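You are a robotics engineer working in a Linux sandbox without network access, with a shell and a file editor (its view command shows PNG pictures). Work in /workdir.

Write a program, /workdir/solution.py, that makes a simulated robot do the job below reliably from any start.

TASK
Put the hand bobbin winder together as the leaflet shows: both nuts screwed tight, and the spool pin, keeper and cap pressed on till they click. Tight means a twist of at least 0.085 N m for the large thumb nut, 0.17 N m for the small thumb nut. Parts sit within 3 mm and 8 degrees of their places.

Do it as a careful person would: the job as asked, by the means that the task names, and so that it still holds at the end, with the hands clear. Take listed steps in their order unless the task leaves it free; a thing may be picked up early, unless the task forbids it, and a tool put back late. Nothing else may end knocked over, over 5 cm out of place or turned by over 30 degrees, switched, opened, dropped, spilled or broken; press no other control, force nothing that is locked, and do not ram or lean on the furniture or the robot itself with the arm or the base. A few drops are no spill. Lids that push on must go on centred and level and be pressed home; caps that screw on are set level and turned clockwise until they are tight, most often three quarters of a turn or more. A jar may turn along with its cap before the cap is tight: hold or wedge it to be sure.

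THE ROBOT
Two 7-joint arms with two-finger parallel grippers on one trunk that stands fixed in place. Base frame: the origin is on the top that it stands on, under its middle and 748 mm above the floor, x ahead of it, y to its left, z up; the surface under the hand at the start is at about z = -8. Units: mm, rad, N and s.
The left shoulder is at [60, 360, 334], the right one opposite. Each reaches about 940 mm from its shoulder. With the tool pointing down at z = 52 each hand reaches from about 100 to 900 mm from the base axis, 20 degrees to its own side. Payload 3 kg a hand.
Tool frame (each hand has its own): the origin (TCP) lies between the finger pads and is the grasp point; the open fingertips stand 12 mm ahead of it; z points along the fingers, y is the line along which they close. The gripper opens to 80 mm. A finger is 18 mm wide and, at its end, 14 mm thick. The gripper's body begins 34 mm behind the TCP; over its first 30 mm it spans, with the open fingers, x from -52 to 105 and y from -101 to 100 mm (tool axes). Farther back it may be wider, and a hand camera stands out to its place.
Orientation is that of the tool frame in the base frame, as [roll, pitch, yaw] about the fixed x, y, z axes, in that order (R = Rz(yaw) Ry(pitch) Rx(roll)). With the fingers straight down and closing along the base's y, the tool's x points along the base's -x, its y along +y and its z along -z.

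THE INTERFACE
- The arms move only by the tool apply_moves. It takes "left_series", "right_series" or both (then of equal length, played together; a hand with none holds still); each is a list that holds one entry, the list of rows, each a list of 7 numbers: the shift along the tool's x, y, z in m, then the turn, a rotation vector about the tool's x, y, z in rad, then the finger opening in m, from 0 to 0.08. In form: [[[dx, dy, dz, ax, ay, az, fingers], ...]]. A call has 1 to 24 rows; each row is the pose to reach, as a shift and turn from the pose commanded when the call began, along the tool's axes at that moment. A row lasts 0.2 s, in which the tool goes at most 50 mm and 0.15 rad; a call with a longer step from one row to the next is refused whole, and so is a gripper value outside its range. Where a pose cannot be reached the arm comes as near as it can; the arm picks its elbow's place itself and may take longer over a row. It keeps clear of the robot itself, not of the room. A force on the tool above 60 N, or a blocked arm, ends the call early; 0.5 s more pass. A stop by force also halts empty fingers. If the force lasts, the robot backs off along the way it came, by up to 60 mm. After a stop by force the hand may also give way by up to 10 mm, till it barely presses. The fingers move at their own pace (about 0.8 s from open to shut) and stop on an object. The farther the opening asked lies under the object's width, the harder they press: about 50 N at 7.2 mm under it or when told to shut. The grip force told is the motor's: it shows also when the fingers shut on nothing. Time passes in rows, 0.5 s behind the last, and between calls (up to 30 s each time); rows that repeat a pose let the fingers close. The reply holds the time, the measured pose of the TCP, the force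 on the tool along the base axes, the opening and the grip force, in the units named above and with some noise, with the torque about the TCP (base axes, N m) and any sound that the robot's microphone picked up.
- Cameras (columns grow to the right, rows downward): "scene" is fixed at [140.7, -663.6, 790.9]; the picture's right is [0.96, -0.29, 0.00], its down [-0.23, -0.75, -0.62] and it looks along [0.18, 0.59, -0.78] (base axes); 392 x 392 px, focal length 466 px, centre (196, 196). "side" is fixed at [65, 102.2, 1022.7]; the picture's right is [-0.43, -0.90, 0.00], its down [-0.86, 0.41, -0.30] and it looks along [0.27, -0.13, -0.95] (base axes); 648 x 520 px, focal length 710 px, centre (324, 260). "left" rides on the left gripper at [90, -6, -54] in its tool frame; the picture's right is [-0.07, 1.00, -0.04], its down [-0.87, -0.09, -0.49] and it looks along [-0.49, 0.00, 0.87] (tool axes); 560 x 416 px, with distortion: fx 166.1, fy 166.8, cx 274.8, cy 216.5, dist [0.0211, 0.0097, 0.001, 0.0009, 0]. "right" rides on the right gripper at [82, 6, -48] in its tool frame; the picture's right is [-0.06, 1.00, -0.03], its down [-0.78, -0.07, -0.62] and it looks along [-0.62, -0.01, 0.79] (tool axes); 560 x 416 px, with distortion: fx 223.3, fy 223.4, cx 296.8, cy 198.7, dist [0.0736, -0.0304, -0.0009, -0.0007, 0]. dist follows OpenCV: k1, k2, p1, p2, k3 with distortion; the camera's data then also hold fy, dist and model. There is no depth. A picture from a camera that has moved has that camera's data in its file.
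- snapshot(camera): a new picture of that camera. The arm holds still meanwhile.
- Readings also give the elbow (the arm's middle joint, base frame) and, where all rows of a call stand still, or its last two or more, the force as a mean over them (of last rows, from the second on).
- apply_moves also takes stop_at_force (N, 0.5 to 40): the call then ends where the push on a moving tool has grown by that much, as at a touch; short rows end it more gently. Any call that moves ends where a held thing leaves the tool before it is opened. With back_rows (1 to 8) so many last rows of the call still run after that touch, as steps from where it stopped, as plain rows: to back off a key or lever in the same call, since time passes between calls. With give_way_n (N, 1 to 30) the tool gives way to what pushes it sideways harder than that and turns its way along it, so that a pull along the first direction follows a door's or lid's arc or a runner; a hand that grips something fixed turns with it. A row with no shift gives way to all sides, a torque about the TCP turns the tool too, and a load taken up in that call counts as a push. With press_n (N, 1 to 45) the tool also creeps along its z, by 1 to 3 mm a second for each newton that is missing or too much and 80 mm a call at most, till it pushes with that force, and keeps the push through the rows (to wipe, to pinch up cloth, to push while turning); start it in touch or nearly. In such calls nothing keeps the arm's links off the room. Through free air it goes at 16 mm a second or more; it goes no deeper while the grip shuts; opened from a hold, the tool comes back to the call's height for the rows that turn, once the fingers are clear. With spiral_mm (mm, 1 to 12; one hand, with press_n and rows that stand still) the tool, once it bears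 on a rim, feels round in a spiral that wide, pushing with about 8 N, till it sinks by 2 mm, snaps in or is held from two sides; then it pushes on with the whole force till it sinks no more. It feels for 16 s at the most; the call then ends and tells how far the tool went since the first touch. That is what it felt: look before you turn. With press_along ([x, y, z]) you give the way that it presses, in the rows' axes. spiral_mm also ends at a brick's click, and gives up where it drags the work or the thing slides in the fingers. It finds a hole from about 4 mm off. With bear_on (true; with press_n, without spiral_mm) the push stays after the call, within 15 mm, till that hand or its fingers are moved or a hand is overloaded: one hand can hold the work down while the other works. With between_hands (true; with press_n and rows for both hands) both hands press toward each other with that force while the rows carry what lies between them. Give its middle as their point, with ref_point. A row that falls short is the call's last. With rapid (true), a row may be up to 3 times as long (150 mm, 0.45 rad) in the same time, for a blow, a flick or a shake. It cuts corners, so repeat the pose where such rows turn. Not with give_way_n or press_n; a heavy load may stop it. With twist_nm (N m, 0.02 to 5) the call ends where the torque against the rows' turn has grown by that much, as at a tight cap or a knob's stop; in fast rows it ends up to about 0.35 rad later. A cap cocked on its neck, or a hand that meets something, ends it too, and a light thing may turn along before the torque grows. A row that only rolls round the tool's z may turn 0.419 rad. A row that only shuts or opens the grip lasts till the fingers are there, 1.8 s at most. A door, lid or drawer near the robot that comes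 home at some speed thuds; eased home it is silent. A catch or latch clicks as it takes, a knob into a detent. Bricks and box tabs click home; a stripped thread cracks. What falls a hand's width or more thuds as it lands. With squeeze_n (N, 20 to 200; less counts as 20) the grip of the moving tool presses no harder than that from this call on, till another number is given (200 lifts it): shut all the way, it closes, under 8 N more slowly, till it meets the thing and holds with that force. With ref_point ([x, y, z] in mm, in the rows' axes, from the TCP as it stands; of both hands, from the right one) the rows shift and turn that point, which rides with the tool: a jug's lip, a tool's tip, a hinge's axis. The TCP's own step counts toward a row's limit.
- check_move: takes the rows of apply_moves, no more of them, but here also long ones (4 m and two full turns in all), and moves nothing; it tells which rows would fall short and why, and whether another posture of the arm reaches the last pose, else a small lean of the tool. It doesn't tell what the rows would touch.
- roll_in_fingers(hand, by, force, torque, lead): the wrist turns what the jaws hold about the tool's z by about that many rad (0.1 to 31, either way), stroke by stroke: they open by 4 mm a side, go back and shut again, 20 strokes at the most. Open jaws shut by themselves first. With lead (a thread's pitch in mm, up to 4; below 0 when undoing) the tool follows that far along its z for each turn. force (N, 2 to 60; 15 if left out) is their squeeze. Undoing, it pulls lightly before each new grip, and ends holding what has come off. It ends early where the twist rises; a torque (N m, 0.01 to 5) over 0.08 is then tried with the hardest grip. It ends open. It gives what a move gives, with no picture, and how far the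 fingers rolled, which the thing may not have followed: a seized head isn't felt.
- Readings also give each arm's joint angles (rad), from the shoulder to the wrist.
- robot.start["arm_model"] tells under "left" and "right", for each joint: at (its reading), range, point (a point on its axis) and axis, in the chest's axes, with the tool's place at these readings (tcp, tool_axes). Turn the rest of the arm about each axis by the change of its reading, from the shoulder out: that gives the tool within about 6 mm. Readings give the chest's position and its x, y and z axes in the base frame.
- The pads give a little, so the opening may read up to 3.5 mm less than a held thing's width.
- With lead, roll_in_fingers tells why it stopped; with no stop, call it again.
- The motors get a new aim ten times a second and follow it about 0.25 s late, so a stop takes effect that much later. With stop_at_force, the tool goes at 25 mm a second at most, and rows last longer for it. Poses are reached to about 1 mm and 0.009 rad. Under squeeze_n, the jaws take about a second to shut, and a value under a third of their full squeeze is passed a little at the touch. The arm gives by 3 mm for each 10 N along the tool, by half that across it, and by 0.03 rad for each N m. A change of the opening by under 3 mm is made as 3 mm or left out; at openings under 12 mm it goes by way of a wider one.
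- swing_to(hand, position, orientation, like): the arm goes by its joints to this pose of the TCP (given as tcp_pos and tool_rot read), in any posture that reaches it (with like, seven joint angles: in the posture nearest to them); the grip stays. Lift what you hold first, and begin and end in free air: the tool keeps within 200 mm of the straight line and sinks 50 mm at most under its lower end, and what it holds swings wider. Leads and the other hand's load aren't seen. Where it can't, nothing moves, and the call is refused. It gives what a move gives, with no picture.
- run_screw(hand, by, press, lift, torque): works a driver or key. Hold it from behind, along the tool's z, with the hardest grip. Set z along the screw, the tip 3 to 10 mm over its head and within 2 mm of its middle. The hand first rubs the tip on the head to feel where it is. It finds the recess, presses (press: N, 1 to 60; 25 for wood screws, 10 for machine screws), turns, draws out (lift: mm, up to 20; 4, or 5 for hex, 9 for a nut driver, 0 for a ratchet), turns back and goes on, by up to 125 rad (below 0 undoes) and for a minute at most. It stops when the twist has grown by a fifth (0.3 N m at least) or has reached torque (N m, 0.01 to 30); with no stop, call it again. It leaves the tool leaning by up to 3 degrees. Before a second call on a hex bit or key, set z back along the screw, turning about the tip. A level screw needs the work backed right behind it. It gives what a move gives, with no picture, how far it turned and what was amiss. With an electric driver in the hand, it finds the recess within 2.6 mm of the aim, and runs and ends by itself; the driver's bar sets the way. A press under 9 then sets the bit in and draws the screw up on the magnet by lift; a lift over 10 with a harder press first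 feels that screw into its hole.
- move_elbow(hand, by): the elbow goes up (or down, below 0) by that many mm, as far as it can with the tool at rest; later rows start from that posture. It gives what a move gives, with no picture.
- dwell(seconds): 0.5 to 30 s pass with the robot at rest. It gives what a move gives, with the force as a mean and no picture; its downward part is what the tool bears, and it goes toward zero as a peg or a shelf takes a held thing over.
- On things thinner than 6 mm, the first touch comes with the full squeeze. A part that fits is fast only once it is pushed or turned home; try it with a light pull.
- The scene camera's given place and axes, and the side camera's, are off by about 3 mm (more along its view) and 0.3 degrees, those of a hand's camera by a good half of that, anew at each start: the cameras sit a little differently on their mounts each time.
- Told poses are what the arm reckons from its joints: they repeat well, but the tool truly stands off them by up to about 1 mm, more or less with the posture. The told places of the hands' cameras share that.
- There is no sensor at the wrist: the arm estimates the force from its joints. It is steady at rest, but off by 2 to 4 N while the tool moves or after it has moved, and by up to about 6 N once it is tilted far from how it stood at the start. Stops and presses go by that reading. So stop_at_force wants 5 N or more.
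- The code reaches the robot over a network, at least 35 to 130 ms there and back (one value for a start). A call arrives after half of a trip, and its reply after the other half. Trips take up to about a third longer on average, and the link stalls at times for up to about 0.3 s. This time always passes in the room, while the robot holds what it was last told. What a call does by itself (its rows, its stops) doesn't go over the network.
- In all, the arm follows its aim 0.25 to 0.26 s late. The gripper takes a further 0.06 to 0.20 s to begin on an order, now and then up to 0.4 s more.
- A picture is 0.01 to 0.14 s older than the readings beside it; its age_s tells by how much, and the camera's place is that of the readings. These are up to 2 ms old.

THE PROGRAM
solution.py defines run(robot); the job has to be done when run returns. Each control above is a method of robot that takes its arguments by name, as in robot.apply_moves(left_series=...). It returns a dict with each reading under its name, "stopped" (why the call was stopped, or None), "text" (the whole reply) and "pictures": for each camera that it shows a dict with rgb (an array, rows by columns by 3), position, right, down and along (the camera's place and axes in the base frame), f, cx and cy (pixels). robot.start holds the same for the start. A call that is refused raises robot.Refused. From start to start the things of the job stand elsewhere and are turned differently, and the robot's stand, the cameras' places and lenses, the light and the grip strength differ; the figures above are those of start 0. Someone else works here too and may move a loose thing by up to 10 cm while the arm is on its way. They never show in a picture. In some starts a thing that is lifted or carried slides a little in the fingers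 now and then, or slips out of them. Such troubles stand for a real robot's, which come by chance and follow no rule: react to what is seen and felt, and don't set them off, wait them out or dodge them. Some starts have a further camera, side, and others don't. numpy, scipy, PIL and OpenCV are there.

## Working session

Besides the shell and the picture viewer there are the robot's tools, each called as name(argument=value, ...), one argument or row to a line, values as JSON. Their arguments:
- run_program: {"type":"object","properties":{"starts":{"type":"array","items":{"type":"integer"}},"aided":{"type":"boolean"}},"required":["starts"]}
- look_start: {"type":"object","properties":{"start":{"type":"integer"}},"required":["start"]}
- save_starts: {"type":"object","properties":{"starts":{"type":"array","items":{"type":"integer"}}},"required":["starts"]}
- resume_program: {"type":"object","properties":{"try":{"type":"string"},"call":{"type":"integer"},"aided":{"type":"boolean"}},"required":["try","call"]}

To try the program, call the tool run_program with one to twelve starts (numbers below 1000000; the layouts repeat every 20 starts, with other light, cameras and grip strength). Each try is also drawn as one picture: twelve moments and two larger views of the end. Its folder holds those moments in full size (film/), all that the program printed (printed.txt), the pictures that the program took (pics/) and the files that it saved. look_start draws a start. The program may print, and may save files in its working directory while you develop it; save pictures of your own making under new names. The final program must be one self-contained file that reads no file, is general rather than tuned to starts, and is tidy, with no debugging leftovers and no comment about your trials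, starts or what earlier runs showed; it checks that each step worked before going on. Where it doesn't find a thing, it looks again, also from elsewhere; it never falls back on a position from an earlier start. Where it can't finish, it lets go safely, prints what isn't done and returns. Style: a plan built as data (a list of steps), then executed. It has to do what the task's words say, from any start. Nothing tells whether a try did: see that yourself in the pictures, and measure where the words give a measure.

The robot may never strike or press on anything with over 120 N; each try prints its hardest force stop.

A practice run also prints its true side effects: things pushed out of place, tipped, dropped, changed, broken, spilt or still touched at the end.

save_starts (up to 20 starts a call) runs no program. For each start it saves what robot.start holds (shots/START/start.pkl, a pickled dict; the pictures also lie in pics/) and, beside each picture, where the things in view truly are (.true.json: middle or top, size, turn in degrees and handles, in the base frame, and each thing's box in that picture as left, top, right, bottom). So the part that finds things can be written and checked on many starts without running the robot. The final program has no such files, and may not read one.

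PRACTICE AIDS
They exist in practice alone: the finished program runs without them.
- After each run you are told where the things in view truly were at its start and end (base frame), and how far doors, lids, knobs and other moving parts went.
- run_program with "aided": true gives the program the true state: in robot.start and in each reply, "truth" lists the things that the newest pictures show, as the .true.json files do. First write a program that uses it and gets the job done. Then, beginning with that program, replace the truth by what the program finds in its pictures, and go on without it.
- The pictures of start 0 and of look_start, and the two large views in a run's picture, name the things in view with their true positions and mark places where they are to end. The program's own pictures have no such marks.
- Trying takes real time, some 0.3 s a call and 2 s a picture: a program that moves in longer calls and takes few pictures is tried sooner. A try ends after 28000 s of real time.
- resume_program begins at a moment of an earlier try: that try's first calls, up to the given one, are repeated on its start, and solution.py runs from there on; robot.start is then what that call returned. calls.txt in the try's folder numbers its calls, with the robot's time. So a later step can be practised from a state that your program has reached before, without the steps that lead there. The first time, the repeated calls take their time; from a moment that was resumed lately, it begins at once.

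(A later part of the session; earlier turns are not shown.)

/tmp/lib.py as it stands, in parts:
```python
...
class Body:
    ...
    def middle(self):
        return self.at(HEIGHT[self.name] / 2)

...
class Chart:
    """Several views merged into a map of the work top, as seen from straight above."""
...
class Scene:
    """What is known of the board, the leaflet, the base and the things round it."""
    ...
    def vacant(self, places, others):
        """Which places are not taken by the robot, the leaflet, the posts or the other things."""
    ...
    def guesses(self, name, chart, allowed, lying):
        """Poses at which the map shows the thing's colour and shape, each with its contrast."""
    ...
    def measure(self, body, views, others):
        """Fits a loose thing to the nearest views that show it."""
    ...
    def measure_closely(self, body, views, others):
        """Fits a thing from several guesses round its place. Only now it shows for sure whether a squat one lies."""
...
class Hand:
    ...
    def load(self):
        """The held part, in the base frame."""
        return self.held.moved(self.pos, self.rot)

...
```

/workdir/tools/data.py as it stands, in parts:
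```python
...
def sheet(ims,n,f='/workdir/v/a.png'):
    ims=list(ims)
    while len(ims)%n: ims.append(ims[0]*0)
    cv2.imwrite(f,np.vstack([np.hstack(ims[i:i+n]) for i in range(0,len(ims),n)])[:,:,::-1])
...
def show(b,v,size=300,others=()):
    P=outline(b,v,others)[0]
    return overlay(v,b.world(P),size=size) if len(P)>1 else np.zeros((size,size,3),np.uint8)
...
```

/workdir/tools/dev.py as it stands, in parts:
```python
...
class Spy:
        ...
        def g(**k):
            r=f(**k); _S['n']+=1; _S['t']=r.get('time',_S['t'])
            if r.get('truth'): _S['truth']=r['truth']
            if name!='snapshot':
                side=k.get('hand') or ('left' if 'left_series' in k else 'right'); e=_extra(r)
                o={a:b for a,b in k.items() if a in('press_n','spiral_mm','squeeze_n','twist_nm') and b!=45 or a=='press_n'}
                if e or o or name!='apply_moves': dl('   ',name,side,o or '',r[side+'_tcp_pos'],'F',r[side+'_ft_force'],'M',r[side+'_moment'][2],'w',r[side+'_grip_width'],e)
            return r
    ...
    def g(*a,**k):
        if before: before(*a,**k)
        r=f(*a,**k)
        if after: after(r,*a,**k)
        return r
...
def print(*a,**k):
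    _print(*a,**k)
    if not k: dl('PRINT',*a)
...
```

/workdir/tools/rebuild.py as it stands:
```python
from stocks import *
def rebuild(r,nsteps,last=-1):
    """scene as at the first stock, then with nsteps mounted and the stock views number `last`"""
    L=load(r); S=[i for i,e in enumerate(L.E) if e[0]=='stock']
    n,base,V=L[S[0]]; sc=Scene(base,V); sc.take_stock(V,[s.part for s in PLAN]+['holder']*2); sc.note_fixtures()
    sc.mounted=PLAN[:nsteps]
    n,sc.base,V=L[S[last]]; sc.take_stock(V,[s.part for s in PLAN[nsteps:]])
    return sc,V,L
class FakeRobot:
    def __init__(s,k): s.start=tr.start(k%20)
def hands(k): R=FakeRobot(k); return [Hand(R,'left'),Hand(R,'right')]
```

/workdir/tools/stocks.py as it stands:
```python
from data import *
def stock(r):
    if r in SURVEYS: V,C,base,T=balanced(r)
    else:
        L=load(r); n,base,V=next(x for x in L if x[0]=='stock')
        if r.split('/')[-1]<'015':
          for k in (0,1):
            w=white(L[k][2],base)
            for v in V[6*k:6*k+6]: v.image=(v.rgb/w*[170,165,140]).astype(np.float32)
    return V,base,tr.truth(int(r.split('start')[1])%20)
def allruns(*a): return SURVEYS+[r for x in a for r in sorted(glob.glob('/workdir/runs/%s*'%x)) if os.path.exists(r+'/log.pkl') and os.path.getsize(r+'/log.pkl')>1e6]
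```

```bash
cd /workdir && grep "follow.*bobbin \[" runs/07[01]_start295/dev.txt | cut -c1-150; ./py <<'E'
from rebuild import *
ims=[]
for r,i in (('071_start295',9),('070_start295',37),('071_start322',3),('071_start325',8)):
    L=load(r); n,b,V=L[i]
    S=[k for k,e in enumerate(L.E) if e[0]=='stock']; _,base,V0=L[S[0]]; sc=Scene(base,V0)
    f,q=sc.measure_closely(b,V,[])
    ch=Chart(V,b.middle[:2]-140,b.middle[:2]+140)
    G=[(round(float(c),2),g.pos.round()) for c,g in sc.guesses(b.name,ch,ch.covered&sc.vacant(ch.grid,[]),False)]
    print(r,n,b.pos,f.pos,round(q,2),[round(sc.measure(f,[v],[])[1],2) for v in V],'cov',ch.covered[70,70],'vac',sc.vacant(b.middle[:2],[]),G[:2],[v.tcp.round() for v in V])
    ims+=[cv2.resize(v.rgb,(300,220)) for v in V]+[cv2.resize(show(f,V[-1]),(300,220))]
sheet(ims,4)
E
```

```text
runs/070_start295/dev.txt: 208 #114   follow 9 long-arm bobbin [ 249.52 -319.31    5.92] GONE
runs/070_start295/dev.txt: 588 #268   follow 37 long-arm bobbin [ 249.52 -319.31    5.92] GONE
runs/070_start295/dev.txt: 595 #274   follow 38 long-arm bobbin [ 249.52 -319.31    5.92] GONE
runs/071_start295/dev.txt: 198 #106   follow 9 long-arm bobbin [ 249.95 -319.22    5.7 ] GONE
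runs/071_start295/dev.txt: 575 #256   follow 36 long-arm bobbin [ 249.95 -319.22    5.7 ] [-40.09  72.73   1.54] ax [0. 0. 1.] q 0.71 
runs/071_start295/dev.txt: 586 #262   follow 37 long-arm bobbin [ 209.86 -246.49    7.24] [-0.33  0.11 -0.42] ax [0. 0. 1.] q 0.72 
071_start295 follow long-arm bobbin [ 249.95 -319.22    0.44] [ 248.41 -318.93    0.49] 0.19 [0.67, 0.02, 0.02] cov True vac True [(0.26, array([ 248., -319.,    1.])), (0.01, array([ 220., -267.,    1.]))] [array([ 236., -387.,  137.]), array([ 235., -337.,   62.]), array([ 236., -387.,   63.])]
070_start295 follow long-arm bobbin [ 249.52 -319.31    0.65] [ 247.53 -317.      0.67] 0.04 [0.05, 0.03, 0.03] cov True vac True [(0.0, array([ 296., -389.,    1.])), (0.0, array([ 388., -435.,    1.]))] [array([ 250., -319.,  136.]), array([ 286., -351.,   60.]), array([ 249., -319.,   61.])]
071_start322 follow crank wheel [ 474.02 -138.84    4.44] [ 473.88 -137.78    4.64] 0.26 [0.81, 0.03, 0.03] cov True vac True [(0.06, array([ 474., -137.,    6.])), (0.02, array([ 378., -135.,    6.]))] [array([ 472., -139.,  140.]), array([479., -79.,  65.]), array([ 474., -138.,   66.])]
071_start325 follow large thumb nut [ 349.45 -422.75    5.31] [ 349.89 -422.76    5.07] 0.22 [0.87, 0.01, 0.03] cov True vac True [(0.13, array([ 423., -391.,    5.])), (0.08, array([ 349., -423.,    5.]))] [array([ 349., -423.,  140.]), array([ 409., -424.,   64.]), array([ 349., -422.,   65.])]
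```

View /workdir/v/a.png

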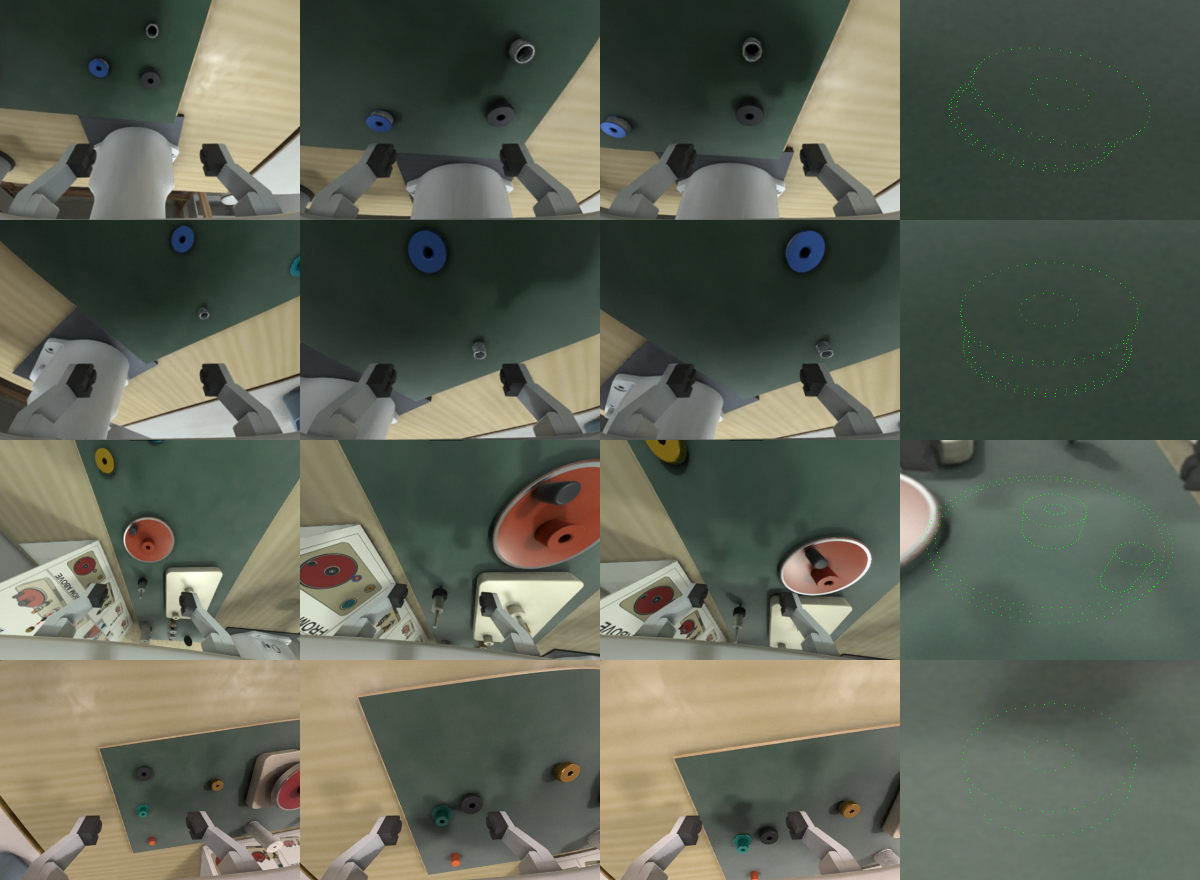

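```bash
cd /workdir && sed -n '1,/^class Hand/p' src/e_hand.py; cat src/f_plan.py src/h_run.py; cat build.sh
```

```text
# --------------------------------------------------------------------------- the arms

FINGERS_DOWN = np.diag([-1.0, 1.0, -1.0])
WIDE_OPEN = 80.0
PLAY = 9.0  # the open fingers stand so much wider than a part
HARDEST_PRESS = 45.0  # the most that press_n takes; more comes from the arm's own spring
ARM_GIVE, ARM_SPLAY = 0.44, 0.11  # mm that the tool gives upward and outward for each newton it presses
# The gripper's back, the camera and the wrist, as boxes in the tool frame.
HAND_FITTINGS = np.array([([-52, -45, -110], [-33, 45, -34]), ([33, -38, -110], [114, 38, -32]),
                          ([-58, -58, -270], [58, 58, -110])], float)


def tool_axes(attitude):
    """An attitude is (yaw, tilt, roll). At yaw 0 the camera is on the robot's side; a tilt swings
    the fingers away from the camera, a roll swings them sideways."""
    yaw, tilt, roll = attitude
    return Rotation.from_euler("ZXY", [yaw, roll, -tilt]).as_matrix() @ FINGERS_DOWN


def attitude_of(rot, near):
    """The attitude of a tool with these axes, with the yaw that is nearest to a given one."""
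    yaw, roll, tilt = Rotation.from_matrix(rot @ FINGERS_DOWN).as_euler("ZXY")
    return np.array([near + wrap(yaw - near), -tilt, roll])


def clearance(points, pos, rot, boxes):
    """The least distance from the points to boxes that ride with the tool, up to 40 mm."""
    local = (points - pos) @ rot
    local = local[((local > boxes[:, 0].min(0) - 40) & (local < boxes[:, 1].max(0) + 40)).all(1), None]
    outside = np.maximum(np.maximum(boxes[:, 0] - local, local - boxes[:, 1]), 0)
    return np.sqrt((outside ** 2).sum(-1).min(initial=1600))


class ArmModel:
    """The arm's kinematics, to choose postures and to tell what it reaches."""
    MARGIN = np.array([0.15, 0.1, 0.15, 0.06, 0.15, 0.12, 0.12])
    WRIST = 207.0  # how far the wrist lies behind the TCP

    def __init__(self, start, side):
        model = start["arm_model"][side]
        origin, axes = np.array(start["chest position"]), np.array(start["chest axes"])
        self.sign = 1 if side == "left" else -1
        self.points, self.axes = np.array(model["point"]) @ axes + origin, np.array(model["axis"]) @ axes
        self.tcp, self.tool = np.array(model["tcp"]) @ axes + origin, (np.array(model["tool_axes"]) @ axes).T
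        self.rest, self.shoulder = np.array(model["at"]), self.points[0, :2]
        self.low, self.high = np.array(model["range"]).T + [self.MARGIN, -self.MARGIN]
        self.low[3] = 0.95  # the elbow is not to go straight

    def bearing(self, pos):
        return np.arctan2(pos[1] - self.shoulder[1], pos[0] - self.shoulder[0])

    def outreach(self, pos, attitude):
        """The way from the shoulder out to the wrist, as seen from above."""
        return (pos - self.WRIST * tool_axes(attitude)[:, 2])[:2] - self.shoulder

    def easy_yaw(self, pos):
        """The yaw at which the last joint stands in the middle of its range."""
        return self.bearing(pos) + self.sign * (self.low[6] + self.high[6]) / 2

    def forward(self, joints):
        """The tool's place and axes, and the Jacobian."""
        rot, shift, points, axes = np.eye(3), np.zeros(3), [], []
        for point, axis, step in zip(self.points, self.axes, turn(self.axes * (joints - self.rest)[:, None])):
            points.append(rot @ point + shift)
            axes.append(rot @ axis)
            shift, rot = shift + rot @ (point - step @ point), rot @ step
        pos = rot @ self.tcp + shift
        return pos, rot @ self.tool, np.c_[np.cross(axes, pos - np.array(points)) / 400, axes].T

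    def posture(self, pos, attitude):
        """Joint angles, with the elbow up, that reach a pose; None if there are none."""
        bearing = self.bearing(pos)
        joints = np.array([-self.sign * bearing, 0.3, 0, 2.2, 0, 0.65, self.sign * (attitude[0] - bearing)])
        goal = tool_axes(attitude)
        for _ in range(20):
            here, rot, jacobian = self.forward(joints)
            error = np.r_[(pos - here) / 400, Rotation.from_matrix(goal @ rot.T).as_rotvec()]
            if np.linalg.norm(error) < 2e-3:
                return joints if (joints > self.low).all() and (joints < self.high).all() else None
            jacobian[:, 2] = 0
            step = jacobian.T @ np.linalg.solve(jacobian @ jacobian.T + 1e-3 * np.eye(6), error)
            joints += step * min(1, 0.6 / abs(step).max())
        return None


class Hand:
# --------------------------------------------------------------------------- choosing grips

TILTS = (0.0, -0.15, -0.3, -0.45, -0.6, 0.15)
TIPPING = (-0.7, 0.3)            # the farthest that a hand can tilt just over the board
ROLLS = (0.0, 0.12, -0.12, 0.24, -0.24, 0.34, -0.34)
PAD = np.array([0.0, 0.0, 3.0])  # the point between the pads that a part's axis goes through
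DETOUR = 7.0                     # the cost of first moving a part to a better place
HOVER = 135.0                    # height of the TCP over the board when it travels


@dataclass
class Stance:
    """A pose for a hand, and how awkward it is."""
    cost: float
    hand: Hand
    pos: np.ndarray
    attitude: np.ndarray
    opening: float
    slide: np.ndarray = None  # where shut fingers are to draw a part from there


def corners(boxes):
    return np.vstack([lattice(*box.T) for box in boxes])


def grip_width(step, scale, along=None):
    """How wide the part is where it is held: from above, or from the side so far along it."""
    height = step.grip if along is None else along - 9
    return 2 * scale * outer_radius(step.part, height, height + 18)


def upright_tcp(tip, attitude, axis=UP):
    """Where the TCP is when it holds a part by its top, with the fingers' foremost edge level with tip."""
    rot = tool_axes(attitude)
    return tip + 9 * axis * abs(axis @ rot[:, ::2]).sum() - rot @ PAD


def upright_tilt(held):
    """The tilt at which a held part stands upright."""
    return np.arctan2(-held.axis[0], -held.axis[2])


def yaws_round(hand, place):
    return hand.arm.easy_yaw(place) + np.arange(-2.6, 2.61, 0.2)


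def stances(scene, hand, poses, opening, obstacles, leeway=9.0):
    """Those of the poses (place, attitude) that are clear and in reach from above, the best first.

    To keep the fingers off the ground, a pose may be raised by as much as the leeway.
    """
    boxes = hand.boxes(opening)
    tips, others = corners(boxes[1:3] + [[-2, -2, 0], [2, 2, 0]]), corners(np.delete(boxes, (1, 2), 0))
    rated = []
    for pos, attitude in poses:
        rot = tool_axes(attitude)
        points = np.vstack([pos + tips @ rot.T - 1.3 * UP, pos + others @ rot.T - 4 * UP])
        rise = max((scene.ground(points) - points[:, 2]).max(), 0)
        pos = pos - rise * rot[:, 2] / abs(rot[2, 2])
        gap = clearance(obstacles, pos, rot, boxes) if rise <= leeway else 0
        if gap > 1:
            out = np.linalg.norm(hand.arm.outreach(pos, attitude))
            cost = (8 / min(gap, 12) + 2 * abs(attitude[1]) ** 0.5 + 6 * abs(attitude[2]) + (rise / 5) ** 2
                    + 0.08 * (attitude[0] - hand.arm.easy_yaw(pos)) ** 2
                    + max((out - 560) / 200, (335 - out) / 25, 0)
                    + sum(bad.cost for bad in scene.shunned if bad.hand is hand
                          and np.linalg.norm((bad.pos - pos)[:2]) < 90 and abs(bad.attitude[0] - attitude[0]) < 0.7))
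            rated.append(Stance(cost, hand, pos, np.array(attitude), opening))
    for stance in sorted(rated, key=lambda stance: stance.cost):
        over = np.array([*stance.pos[:2], max(scene.level + HOVER + 15, stance.pos[2] + 90)])
        if hand.reaches(over, stance.attitude) and hand.reaches(stance.pos, stance.attitude):
            yield stance


def seat_stance(scene, hand, step, tilt):
    """The best pose in which to hold the part at its seat, or None."""
    tip = scene.seat(step).at(step.grip)
    attitudes = [(yaw, tilt, 0.0) for yaw in yaws_round(hand, tip)]
    return next(stances(scene, hand, [(upright_tcp(tip, attitude), attitude) for attitude in attitudes],
                        grip_width(step, scene.scale) + PLAY, scene.obstacles(post=step.post)), None)


def hold_stance(scene, hand, step):
    """The best pose for shut fingers to bear on an end of the plate, with room for a hand at the part's seat."""
    room = skin(replace(scene.seat(step), scale=1.0, rows=stack([(112, 40, 300)])), 8)
    spots = scene.base.world(lattice((-104, 104), (-50, -25, 0, 25, 50), [PLATE_TOP + 2]))
    poses = [(spot - 12 * tool_axes((yaw, tilt, 0))[:, 2], (yaw, tilt, 0)) for spot in spots
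             for yaw in yaws_round(hand, spot)[::2] for tilt in (0, 0.2, 0.35, 0.5, -0.3)
             if hand.arm.sign * (spot - scene.base.pos)[1] > 0]
    return next(stances(scene, hand, poses, 0, np.vstack([scene.obstacles(), room])), None)


def pick_poses(hand, part, step, tilt, along):
    """Poses in which the fingers close across a part's axis, from its top or so far along its side."""
    x, y, z = part.axis
    if along is None:
        lean = turn(part.lean * unit(np.array([-y, x, 0])))
        attitudes = [attitude_of(lean @ tool_axes((yaw, tilt, 0)), yaw) for yaw in yaws_round(hand, part.pos)]
        return [(upright_tcp(part.at(step.grip), attitude, part.axis), attitude) for attitude in attitudes]
    easy = hand.arm.easy_yaw(part.pos)
    attitudes = [(easy + wrap(np.arctan2(way * y, way * x) + way * np.tan(roll) * z - easy), tilt, roll)
                 for way in (1, -1) for roll in ROLLS]
    if part.name in SQUAT:
        tip = part.middle + (3 - part.scale * lying_pose(part.name)[0]) * UP
        return [(upright_tcp(tip, attitude), attitude) for attitude in attitudes]
    return [(part.at(along) - tool_axes(attitude) @ PAD, attitude) for attitude in attitudes]


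def free_end(held, step):
    """How far along a part that one hand holds from the side the other hand's pads can take it."""
    return max(step.grip + 9, held.local(PAD)[2] + 27)


def handover_stances(scene, giver, taker, held, opening, step):
    """Poses in which a part held from the side is taken by its top, or None if there are none."""
    def works(stance):
        rot = tool_axes(stance.attitude)
        return (clearance(obstacles, stance.pos, rot, stance.hand.boxes(stance.opening)) > 10
                and all(stance.hand.reaches(stance.pos - back * rot[:, 2], stance.attitude) for back in (0, 90)))

    along = free_end(held, step)
    if along > HEIGHT[step.part]:
        return None
    obstacles, way = scene.obstacles(), np.sign(upright_tilt(held))
    shell = np.vstack([lattice(*[np.linspace(low, high, int((high - low) / 12) + 2) for low, high in box.T])
                       for box in giver.boxes(opening)])
    for lean, slant in ((0.85, 0.0), (0.65, 0.0), (0.75, 0.2), (0.65, 0.4)):
        for x, y in ((400, 230), (400, 150), (400, -200), (420, 0)):
            give = Stance(8 * slant, giver, np.array([x, scene.base.pos[1] + giver.arm.sign * y, scene.level + 170]),
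                          np.array([-way * giver.arm.sign * np.pi / 2, upright_tilt(held) - way * lean, 0]), opening)
            part = held.moved(give.pos, tool_axes(give.attitude))
            attitude = np.array([giver.arm.sign * np.pi / 2, lean + slant, 0])
            take = Stance(give.cost, taker, part.at(along) - tool_axes(attitude) @ PAD,
                          attitude, grip_width(step, scene.scale, along) + PLAY + 4)
            gap = clearance(give.pos + shell @ tool_axes(give.attitude).T, take.pos, tool_axes(attitude),
                            taker.boxes(take.opening))
            if gap > 4 and works(give) and works(take):
                return give, take
    return None


def onward_cost(scene, stance, other, part, step):
    """How awkward it is to go on with a part that was taken in this way."""
    held = part.seen_from(stance.pos, tool_axes(stance.attitude))
    if not part.lying:
        then = seat_stance(scene, stance.hand, step, upright_tilt(held))
    elif part.name in LONG:
        then = (handover_stances(scene, stance.hand, other, held, stance.opening, step) or [None])[0]
    else:
        return 0.0 if upright_tilt(held) * stance.attitude[1] < 0 else DETOUR
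    return then.cost if then else DETOUR


def pick_stance(scene, hands, part, step, only=None, slide=0.0):
    """The best way to take a loose part such that it can also be brought to its seat, or else be stood up."""
    around, best, least = scene.obstacles(without=part), None, np.inf
    part = replace(part, pos=part.pos + slide)
    tilts = (*TIPPING, 0.0) if part.lying and part.name in SQUAT else TILTS
    places = (step.side_grips or [HEIGHT[part.name] / 2]) if part.lying else [None]
    for tilt, along, (hand, other) in product(tilts, places, (hands, hands[::-1])):
        if only not in (None, hand) or least < 1.4 + 2 * abs(tilt) ** 0.5:
            continue
        width = grip_width(step, scene.scale, along)
        rows = part.rows[len(PROFILES[part.name]):] if along is None else part.rows[part.rows[:, 2] > width]
        obstacles = np.vstack([around, skin(replace(part, rows=rows))]) if len(rows) else around
        bite = min(4.5, 0.55 * HEIGHT[part.name]) + 5 * abs(tilt)
        leeway = 9.0 if part.lying else np.clip((HEIGHT[part.name] - step.grip) * scene.scale - bite, 0, 9)
        options = stances(scene, hand, pick_poses(hand, part, step, tilt, along), width + PLAY, obstacles, leeway)
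        for stance in islice(options, 3 if part.lying else 1):
            cost = stance.cost + onward_cost(scene, stance, other, part, step)
            if cost < least:
                best, least = replace(stance, cost=cost), cost
    return best


def slide_stances(scene, hands, part, step, only=None):
    """Poses for shut fingers on a part's top that draw it to a place where it can be taken."""
    around, shell = scene.obstacles(without=part), skin(part)
    summit = shell[shell[:, 2] > shell[:, 2].max() - 1].mean(0)
    near = around[np.linalg.norm(around - summit, axis=1) < 160]
    for distance, heading in lattice((35, 70), np.arange(0, 2 * np.pi, np.pi / 8)):
        way = np.linspace(0, distance, 8)[:, None, None] * (np.cos(heading), np.sin(heading), 0)
        swept = np.vstack(shell[::3] + way[1:])
        if ((scene.ground(swept) > swept[:, 2] + 2).any() or np.ptp(scene.ground(summit + way)) > 1
                or (cdist(near, swept) < 4).any()):
            continue
        then = pick_stance(scene, hands, part, step, slide=way[-1, 0])
        for hand in hands:
            if then and only in (None, hand):
                attitudes = [(yaw, tilt, 0) for yaw in yaws_round(hand, summit) for tilt in (0, 0.15, 0.3, -0.3, -0.6)]
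                poses = [(summit - tool_axes(each) @ (8 * np.sign(each[1]), 0, 12), each) for each in attitudes]
                for stance in islice(stances(scene, hand, poses, 0, np.vstack(around - way[[0, 3, 7]])), 1):
                    cost = DETOUR + stance.cost + then.cost + distance / 35
                    yield replace(stance, cost=cost, slide=way[-1, 0])


def next_stance(scene, hands, part, step, only=None):
    """How to take a loose part, or to slide it where it stands too cramped for that; None if neither works."""
    options = [stance for stance in [pick_stance(scene, hands, part, step, only)] if stance]
    steady = part.name == "spool pin" or part.name in SQUAT and not part.lying
    if not options or steady and options[0].cost > DETOUR + 3:
        options += slide_stances(scene, hands, part, step, only)
    return min(options, key=lambda stance: stance.cost, default=None)


# --------------------------------------------------------------------------- the plan

@dataclass(eq=False)
class Step:
    """One part to put on. Heights are nominal; those of its foot are over the board."""
    part: str
    post: str
    entry: float             # its foot's height when it meets the post
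    rest: float              # ... when a light push has brought it down
    seat: float              # ... when it is home
    grip: float              # the fingertips' height over its foot
    side_grips: tuple = ()   # where along it to take it when it lies on its side
    squeeze: float = 200.0
    twist: float = 0.0       # N m at which a nut counts as tight
    lead: float = 0.0        # the pitch of a nut's thread
    turn_grip: float = 0.0   # the fingertips' height over a nut's seat while they turn it
    clicks: bool = False


PLAN = [
    Step("crank wheel", "axle", 77, 34.6, 34.6, grip=16),
    Step("large thumb nut", "axle", 77, 73, 65.5, grip=3, twist=0.085, lead=1.25, turn_grip=7.5),
    Step("drive spindle", "bush", 35.6, 21.8, 21.8, grip=31, side_grips=(18, 35, 58)),
    Step("long-arm bobbin", "bush", 87.5, 68.5, 68, grip=1.5),
    Step("bobbin keeper", "bush", 87.5, 80, 78.4, grip=3, clicks=True),
    Step("tension disc", "stud", 72.7, 34.8, 34.8, grip=-1.5),
    Step("tension disc", "stud", 72.7, 40.2, 39.7, grip=-1),
    Step("tension spring", "stud", 72.7, 44.6, 44.6, grip=3, squeeze=20),
    Step("small thumb nut", "stud", 72.7, 67, 60.8, grip=4, twist=0.17, lead=1.0, turn_grip=4),
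    Step("spool pin", "socket", 34.8, 27.5, 22.2, grip=76, side_grips=(42, 18, 56, 85), clicks=True),
    Step("large spool", "socket", 120.3, 45.7, 45.2, grip=35, side_grips=(14, 48)),
    Step("spool cap", "socket", 120.3, 109.5, 107, grip=4.5, clicks=True),
]


def run(robot):
    job = Job(robot, PLAN)
    try:
        job.look_around()
        for step in PLAN:
            job.carry_out(step)
        print("The winder is put together.")
    except job.mishaps as trouble:
        print(f"Stopped: {trouble}. Not done:", ", ".join(step.part for step in PLAN if step not in job.done))
    if job.scene:
        job.free_hands()
#!/bin/sh
# ./build.sh        -> final solution.py ; ./build.sh dev [extra.py] -> with the development harness
cd /workdir; cat src/[a-z]_*.py > solution.py
[ "$1" = dev ] && cat tools/dev.py $2 >> solution.py
python3 -m py_compile solution.py && rm -rf __pycache__; wc -l solution.py
```

run_program(
  starts=[326,327,328,329,330,331,333,336],
)

```text
start 326: the program ran to its end; ended at 1449 s after 703 calls; force stops 0; side effects: none; picture: runs/072_start326/film.png
truly, at the start (base frame, mm): crank wheel middle [454.0, -252.0, 24.0], turned -55.0 degrees; drive spindle middle [494.0, 58.0, 37.0], turned 119.0 degrees; long-arm bobbin middle [452.0, -396.0, 11.0], turned 31.0 degrees; tension disc middle [350.0, 210.0, 20.0], turned -93.0 degrees; tension disc middle [343.0, 276.0, 20.0], turned 77.0 degrees; tension spring middle [477.0, -323.0, 14.0], turned -148.0 degrees; large spool middle [443.0, 35.0, 35.0], turned 171.0 degrees; large thumb nut middle [498.0, -406.0, 13.0], turned -148.0 degrees; bobbin keeper middle [277.0, 304.0, 13.0], turned -153.0 degrees; small thumb nut middle [491.0, 229.0, 13.0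], turned 37.0 degrees; spool pin middle [454.0, 348.0, 18.0], turned 66.0 degrees; spool cap middle [320.0, -345.0, 14.0], turned -33.0 degrees; bobbin winder leaflet middle [636.0, 6.0, 129.0], turned -84.0 degrees; project board middle [375.0, -35.0, 10.0], turned -84.0 degrees; winder base middle [342.0, -38.0, 43.0], turned -84.0 degrees
truly, at the end (base frame, mm): crank wheel middle [350.0, -86.0, 57.0], turned -80.0 degrees; drive spindle middle [317.0, -29.0, 58.0], turned 73.0 degrees; long-arm bobbin middle [317.0, -29.0, 75.0], turned 110.0 degrees; tension disc middle [302.0, 34.0, 42.0], turned -39.0 degrees; tension disc middle [302.0, 33.0, 46.0], turned -174.0 degrees; tension spring middle [303.0, 34.0, 56.0], turned -95.0 degrees; large spool middle [366.0, 45.0, 78.0], turned 130.0 degrees; large thumb nut middle [350.0, -85.0, 75.0], turned -124.0 degrees; bobbin keeper middle [317.0, -29.0, 88.0], turned -161.0 degrees; small thumb nut middle [302.0, 34.0, 70.0], turned 14.0 degrees; spool pin middle [366.0, 46.0, 74.0], turned 113.0 degrees; spool cap middle [366.0, 46.0, 116.0], turned -11.0 degrees; door lever middle [700.0, 884.0, 277.0], turned to -0.0 degrees (shut 0.0, open 40.0)
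truly, parts that move: door lever turns from 0 (shut) to 40 (open) degrees: -0 at the start, -0 to -0 on the way, -0 at the end
The winder is put together.
confirmed 12 real 1798 cpu 82 mem 257

start 327: the program ran to its end; ended at 1410 s after 711 calls; force stops 0; side effects: none; picture: runs/072_start327/film.png
truly, at the start (base frame, mm): crank wheel middle [444.0, -250.0, 21.0], turned 76.0 degrees; drive spindle middle [405.0, 71.0, 35.0], turned 154.0 degrees; long-arm bobbin middle [409.0, -424.0, 8.0], turned 113.0 degrees; tension disc middle [386.0, 180.0, 17.0], turned -111.0 degrees; tension disc middle [392.0, 248.0, 17.0], turned -101.0 degrees; tension spring middle [304.0, 161.0, 11.0], turned 122.0 degrees; large spool middle [482.0, -86.0, 33.0], turned 102.0 degrees; large thumb nut middle [315.0, -231.0, 10.0], turned 68.0 degrees; bobbin keeper middle [286.0, -394.0, 10.0], turned -145.0 degrees; small thumb nut middle [512.0, 257.0, 10.0], turned -131.0 degrees; spool pin middle [349.0, 337.0, 12.0], turned 105.0 degrees; spool cap middle [339.0, -449.0, 11.0], turned 61.0 degrees; bobbin winder leaflet middle [638.0, -95.0, 126.0], turned -95.0 degrees; project board middle [364.0, -72.0, 7.0], turned -95.0 degrees; winder base middle [330.0, -69.0, 41.0], turned -95.0 degrees
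truly, at the end (base frame, mm): crank wheel middle [328.0, -117.0, 55.0], turned 170.0 degrees; drive spindle middle [306.0, -54.0, 56.0], turned 167.0 degrees; long-arm bobbin middle [306.0, -54.0, 73.0], turned -173.0 degrees; tension disc middle [303.0, 12.0, 39.0], turned -136.0 degrees; tension disc middle [303.0, 13.0, 44.0], turned -126.0 degrees; tension spring middle [303.0, 12.0, 54.0], turned 56.0 degrees; large spool middle [370.0, 11.0, 77.0], turned -138.0 degrees; large thumb nut middle [329.0, -117.0, 73.0], turned -18.0 degrees; bobbin keeper middle [306.0, -54.0, 86.0], turned -159.0 degrees; small thumb nut middle [303.0, 13.0, 69.0], turned -13.0 degrees; spool pin middle [369.0, 12.0, 72.0], turned -108.0 degrees; spool cap middle [369.0, 12.0, 116.0], turned 163.0 degrees
The winder is put together.
confirmed 12 real 1752 cpu 87 mem 259

start 328: the program ran to its end; ended at 1407 s after 716 calls; force stops 0; side effects: none; picture: runs/072_start328/film.png
truly, at the start (base frame, mm): crank wheel middle [446.0, -227.0, 20.0], turned 21.0 degrees; drive spindle middle [413.0, -36.0, 34.0], turned -62.0 degrees; long-arm bobbin middle [421.0, -364.0, 7.0], turned 26.0 degrees; tension disc middle [321.0, 256.0, 16.0], turned -95.0 degrees; tension disc middle [314.0, 324.0, 16.0], turned -98.0 degrees; tension spring middle [261.0, 361.0, 10.0], turned -101.0 degrees; large spool middle [444.0, 201.0, 32.0], turned 71.0 degrees; large thumb nut middle [322.0, -376.0, 9.0], turned -20.0 degrees; bobbin keeper middle [362.0, -346.0, 9.0], turned 38.0 degrees; small thumb nut middle [268.0, 263.0, 9.0], turned -140.0 degrees; spool pin middle [461.0, 365.0, 9.0], turned 139.0 degrees; spool cap middle [309.0, -157.0, 10.0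], turned -57.0 degrees; bobbin winder leaflet middle [620.0, 30.0, 125.0], turned -84.0 degrees; project board middle [347.0, 2.0, 6.0], turned -84.0 degrees; winder base middle [313.0, -2.0, 40.0], turned -84.0 degrees
truly, at the end (base frame, mm): crank wheel middle [320.0, -49.0, 54.0], turned 98.0 degrees; drive spindle middle [285.0, 7.0, 56.0], turned 10.0 degrees; long-arm bobbin middle [285.0, 8.0, 73.0], turned 98.0 degrees; tension disc middle [268.0, 73.0, 39.0], turned -100.0 degrees; tension disc middle [268.0, 73.0, 44.0], turned -114.0 degrees; tension spring middle [268.0, 72.0, 54.0], turned -42.0 degrees; large spool middle [334.0, 85.0, 77.0], turned 26.0 degrees; large thumb nut middle [320.0, -50.0, 73.0], turned 94.0 degrees; bobbin keeper middle [285.0, 7.0, 86.0], turned 82.0 degrees; small thumb nut middle [268.0, 73.0, 69.0], turned -117.0 degrees; spool pin middle [334.0, 85.0, 72.0], turned 88.0 degrees; spool cap middle [334.0, 85.0, 116.0], turned -38.0 degrees
truly, parts that move: door lever turns from 0 (shut) to 40 (open) degrees: -0 at the start, -0 to -0 on the way, -0 at the end
small thumb nut: the hand strayed while turning it
The winder is put together.
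confirmed 12 real 1655 cpu 90 mem 258

start 329: the program ran to its end; ended at 1518 s after 801 calls; force stops 0; side effects: none; picture: runs/072_start329/film.png
truly, at the start (base frame, mm): crank wheel middle [462.0, -222.0, 21.0], turned -121.0 degrees; drive spindle middle [319.0, 61.0, 35.0], turned 25.0 degrees; long-arm bobbin middle [505.0, -318.0, 8.0], turned -136.0 degrees; tension disc middle [318.0, 168.0, 17.0], turned -65.0 degrees; tension disc middle [312.0, 235.0, 17.0], turned -100.0 degrees; tension spring middle [460.0, -402.0, 11.0], turned 27.0 degrees; large spool middle [471.0, 84.0, 33.0], turned -130.0 degrees; large thumb nut middle [373.0, -417.0, 10.0], turned -98.0 degrees; bobbin keeper middle [396.0, 223.0, 10.0], turned 91.0 degrees; small thumb nut middle [278.0, 208.0, 10.0], turned 150.0 degrees; spool pin middle [240.0, 260.0, 15.0], turned 43.0 degrees; spool cap middle [505.0, -396.0, 11.0], turned 135.0 degrees; bobbin winder leaflet middle [616.0, -56.0, 126.0], turned -84.0 degrees; project board middle [342.0, -83.0, 7.0], turned -84.0 degrees; winder base middle [309.0, -86.0, 40.0], turned -84.0 degrees
truly, at the end (base frame, mm): crank wheel middle [317.0, -132.0, 55.0], turned 118.0 degrees; drive spindle middle [283.0, -75.0, 56.0], turned 41.0 degrees; long-arm bobbin middle [284.0, -75.0, 73.0], turned -67.0 degrees; tension disc middle [269.0, -11.0, 39.0], turned 14.0 degrees; tension disc middle [268.0, -10.0, 44.0], turned 160.0 degrees; tension spring middle [269.0, -11.0, 54.0], turned 91.0 degrees; large spool middle [334.0, 0.0, 76.0], turned 157.0 degrees; large thumb nut middle [317.0, -132.0, 73.0], turned -58.0 degrees; bobbin keeper middle [283.0, -75.0, 86.0], turned 85.0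 degrees; small thumb nut middle [269.0, -10.0, 68.0], turned -151.0 degrees; spool pin middle [334.0, 1.0, 72.0], turned -83.0 degrees; spool cap middle [334.0, 0.0, 115.0], turned -168.0 degrees; door lever middle [673.0, 835.0, 274.0], turned to -0.0 degrees (shut 0.0, open 40.0)
truly, parts that move: door lever turns from 0 (shut) to 40 (open) degrees: -0 at the start, -0 to -0 on the way, -0 at the end
small thumb nut: the fingers did not close on it
The winder is put together.
confirmed 12 real 1872 cpu 96 mem 258

start 330: the program ran to its end; ended at 1406 s after 708 calls; force stops 0; side effects: none; picture: runs/072_start330/film.png
truly, at the start (base frame, mm): crank wheel middle [428.0, -258.0, 18.0], turned -70.0 degrees; drive spindle middle [502.0, 132.0, 32.0], turned 60.0 degrees; long-arm bobbin middle [307.0, 242.0, 5.0], turned -109.0 degrees; tension disc middle [368.0, 196.0, 14.0], turned -75.0 degrees; tension disc middle [363.0, 262.0, 14.0], turned -92.0 degrees; tension spring middle [512.0, 225.0, 8.0], turned -18.0 degrees; large spool middle [467.0, 14.0, 30.0], turned 50.0 degrees; large thumb nut middle [535.0, -255.0, 7.0], turned -171.0 degrees; bobbin keeper middle [327.0, -261.0, 7.0], turned -94.0 degrees; small thumb nut middle [482.0, -383.0, 7.0], turned 10.0 degrees; spool pin middle [414.0, 369.0, 9.0], turned 98.0 degrees; spool cap middle [547.0, -390.0, 8.0], turned -91.0 degrees; bobbin winder leaflet middle [662.0, -28.0, 123.0], turned -85.0 degrees; project board middle [388.0, -50.0, 4.0], turned -85.0 degrees; winder base middle [355.0, -53.0, 37.0], turned -85.0 degrees
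truly, at the end (base frame, mm): crank wheel middle [362.0, -100.0, 51.0], turned -86.0 degrees; drive spindle middle [330.0, -43.0, 52.0], turned 43.0 degrees; long-arm bobbin middle [330.0, -43.0, 69.0], turned -57.0 degrees; tension disc middle [316.0, 21.0, 36.0], turned -53.0 degrees; tension disc middle [317.0, 20.0, 40.0], turned -24.0 degrees; tension spring middle [315.0, 20.0, 50.0], turned -66.0 degrees; large spool middle [380.0, 31.0, 72.0], turned 12.0 degrees; large thumb nut middle [362.0, -100.0, 69.0], turned 139.0 degrees; bobbin keeper middle [330.0, -43.0, 82.0], turned -14.0 degrees; small thumb nut middle [316.0, 21.0, 65.0], turned -99.0 degrees; spool pin middle [380.0, 30.0, 68.0], turned 80.0 degrees; spool cap middle [380.0, 30.0, 110.0], turned -37.0 degrees; door lever middle [733.0, 862.0, 271.0], turned to -0.0 degrees (shut 0.0, open 40.0)
truly, parts that move: door lever turns from 0 (shut) to 40 (open) degrees: -0 at the start, -0 to -0 on the way, -0 at the end
The winder is put together.
confirmed 12 real 1811 cpu 92 mem 257

start 331: the program ran to its end; ended at 1441 s after 770 calls; force stops 0; side effects: none; picture: runs/072_start331/film.png
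truly, at the start (base frame, mm): crank wheel middle [437.0, -206.0, 17.0], turned 68.0 degrees; drive spindle middle [385.0, 155.0, 31.0], turned -146.0 degrees; long-arm bobbin middle [414.0, 263.0, 5.0], turned 30.0 degrees; tension disc middle [371.0, 246.0, 14.0], turned 111.0 degrees; tension disc middle [369.0, 312.0, 14.0], turned 108.0 degrees; tension spring middle [379.0, 377.0, 8.0], turned -132.0 degrees; large spool middle [488.0, 100.0, 29.0], turned 63.0 degrees; large thumb nut middle [469.0, -389.0, 7.0], turned 128.0 degrees; bobbin keeper middle [511.0, -378.0, 7.0], turned 20.0 degrees; small thumb nut middle [293.0, -149.0, 7.0], turned 106.0 degrees; spool pin middle [480.0, 357.0, 12.0], turned -21.0 degrees; spool cap middle [309.0, -342.0, 8.0], turned -139.0 degrees; bobbin winder leaflet middle [650.0, 6.0, 123.0], turned -89.0 degrees; winder base middle [342.0, 0.0, 37.0], turned -89.0 degrees; project board middle [375.0, 1.0, 4.0], turned -89.0 degrees
truly, at the end (base frame, mm): crank wheel middle [348.0, -46.0, 50.0], turned -84.0 degrees; drive spindle middle [319.0, 12.0, 52.0], turned -138.0 degrees; long-arm bobbin middle [319.0, 12.0, 68.0], turned -20.0 degrees; tension disc middle [310.0, 76.0, 35.0], turned 152.0 degrees; tension disc middle [309.0, 76.0, 40.0], turned -156.0 degrees; tension spring middle [310.0, 75.0, 50.0], turned -174.0 degrees; large spool middle [374.0, 81.0, 72.0], turned 18.0 degrees; large thumb nut middle [347.0, -46.0, 68.0], turned -163.0 degrees; bobbin keeper middle [319.0, 12.0, 81.0], turned 88.0 degrees; small thumb nut middle [309.0, 76.0, 64.0], turned -132.0 degrees; spool pin middle [373.0, 82.0, 67.0], turned 115.0 degrees; spool cap middle [373.0, 82.0, 109.0], turned -109.0 degrees
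The winder is put together.
confirmed 12 real 1837 cpu 86 mem 257

start 333: the program ran to its end; ended at 1462 s after 725 calls; force stops 0; side effects: none; picture: runs/072_start333/film.png
truly, at the start (base frame, mm): crank wheel middle [487.0, -124.0, 22.0], turned 0.0 degrees; drive spindle middle [443.0, 152.0, 36.0], turned -2.0 degrees; long-arm bobbin middle [480.0, 369.0, 10.0], turned -72.0 degrees; tension disc middle [380.0, 318.0, 19.0], turned -84.0 degrees; tension disc middle [377.0, 384.0, 19.0], turned -84.0 degrees; tension spring middle [456.0, 453.0, 12.0], turned 100.0 degrees; large spool middle [500.0, 184.0, 34.0], turned -43.0 degrees; large thumb nut middle [316.0, -298.0, 11.0], turned 24.0 degrees; bobbin keeper middle [414.0, -283.0, 12.0], turned -9.0 degrees; small thumb nut middle [493.0, -314.0, 11.0], turned 162.0 degrees; spool pin middle [425.0, 433.0, 17.0], turned -22.0 degrees; spool cap middle [500.0, -272.0, 13.0], turned -68.0 degrees; bobbin winder leaflet middle [666.0, 76.0, 128.0], turned -88.0 degrees; winder base middle [358.0, 68.0, 42.0], turned -87.0 degrees; project board middle [391.0, 69.0, 9.0], turned -87.0 degrees
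truly, at the end (base frame, mm): crank wheel middle [362.0, 21.0, 56.0], turned 115.0 degrees; drive spindle middle [332.0, 79.0, 57.0], turned 83.0 degrees; long-arm bobbin middle [332.0, 79.0, 74.0], turned -62.0 degrees; tension disc middle [322.0, 143.0, 41.0], turned -47.0 degrees; tension disc middle [322.0, 144.0, 45.0], turned -60.0 degrees; tension spring middle [322.0, 143.0, 55.0], turned 138.0 degrees; large spool middle [387.0, 151.0, 77.0], turned -76.0 degrees; large thumb nut middle [362.0, 21.0, 74.0], turned -89.0 degrees; bobbin keeper middle [332.0, 79.0, 87.0], turned 37.0 degrees; small thumb nut middle [321.0, 143.0, 70.0], turned -124.0 degrees; spool pin middle [386.0, 150.0, 73.0], turned 118.0 degrees; spool cap middle [386.0, 151.0, 116.0], turned -22.0 degrees; laundry tub middle [631.0, -826.0, 28.0], turned -83.0 degrees
The winder is put together.
confirmed 12 real 1837 cpu 83 mem 259

start 336: the program ran to its end; ended at 1531 s after 762 calls; force stops 0; side effects: none; picture: runs/072_start336/film.png
truly, at the start (base frame, mm): crank wheel middle [452.0, -194.0, 19.0], turned -46.0 degrees; drive spindle middle [485.0, -44.0, 33.0], turned 142.0 degrees; long-arm bobbin middle [287.0, 272.0, 6.0], turned 84.0 degrees; tension disc middle [343.0, 274.0, 15.0], turned 100.0 degrees; tension disc middle [337.0, 342.0, 15.0], turned 85.0 degrees; tension spring middle [453.0, -348.0, 9.0], turned 101.0 degrees; large spool middle [456.0, 126.0, 31.0], turned -160.0 degrees; large thumb nut middle [309.0, -210.0, 8.0], turned -58.0 degrees; bobbin keeper middle [403.0, 426.0, 8.0], turned -62.0 degrees; small thumb nut middle [312.0, -336.0, 8.0], turned 79.0 degrees; spool pin middle [488.0, 360.0, 9.0],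 turned 42.0 degrees; spool cap middle [513.0, -312.0, 9.0], turned 129.0 degrees; bobbin winder leaflet middle [638.0, 45.0, 124.0], turned -85.0 degrees; project board middle [364.0, 22.0, 5.0], turned -85.0 degrees; winder base middle [330.0, 19.0, 39.0], turned -85.0 degrees
truly, at the end (base frame, mm): crank wheel middle [336.0, -29.0, 53.0], turned 90.0 degrees; drive spindle middle [303.0, 29.0, 54.0], turned -143.0 degrees; long-arm bobbin middle [303.0, 29.0, 71.0], turned 73.0 degrees; tension disc middle [289.0, 95.0, 37.0], turned -180.0 degrees; tension disc middle [290.0, 94.0, 42.0], turned 165.0 degrees; tension spring middle [289.0, 94.0, 52.0], turned 162.0 degrees; large spool middle [356.0, 105.0, 75.0], turned -136.0 degrees; large thumb nut middle [336.0, -29.0, 72.0], turned -76.0 degrees; bobbin keeper middle [303.0, 29.0, 84.0], turned -106.0 degrees; small thumb nut middle [290.0, 95.0, 67.0], turned -55.0 degrees; spool pin middle [355.0, 104.0, 70.0], turned 88.0 degrees; spool cap middle [355.0, 104.0, 114.0], turned -179.0 degrees
The winder is put together.
confirmed 12 real 1911 cpu 100 mem 258
```

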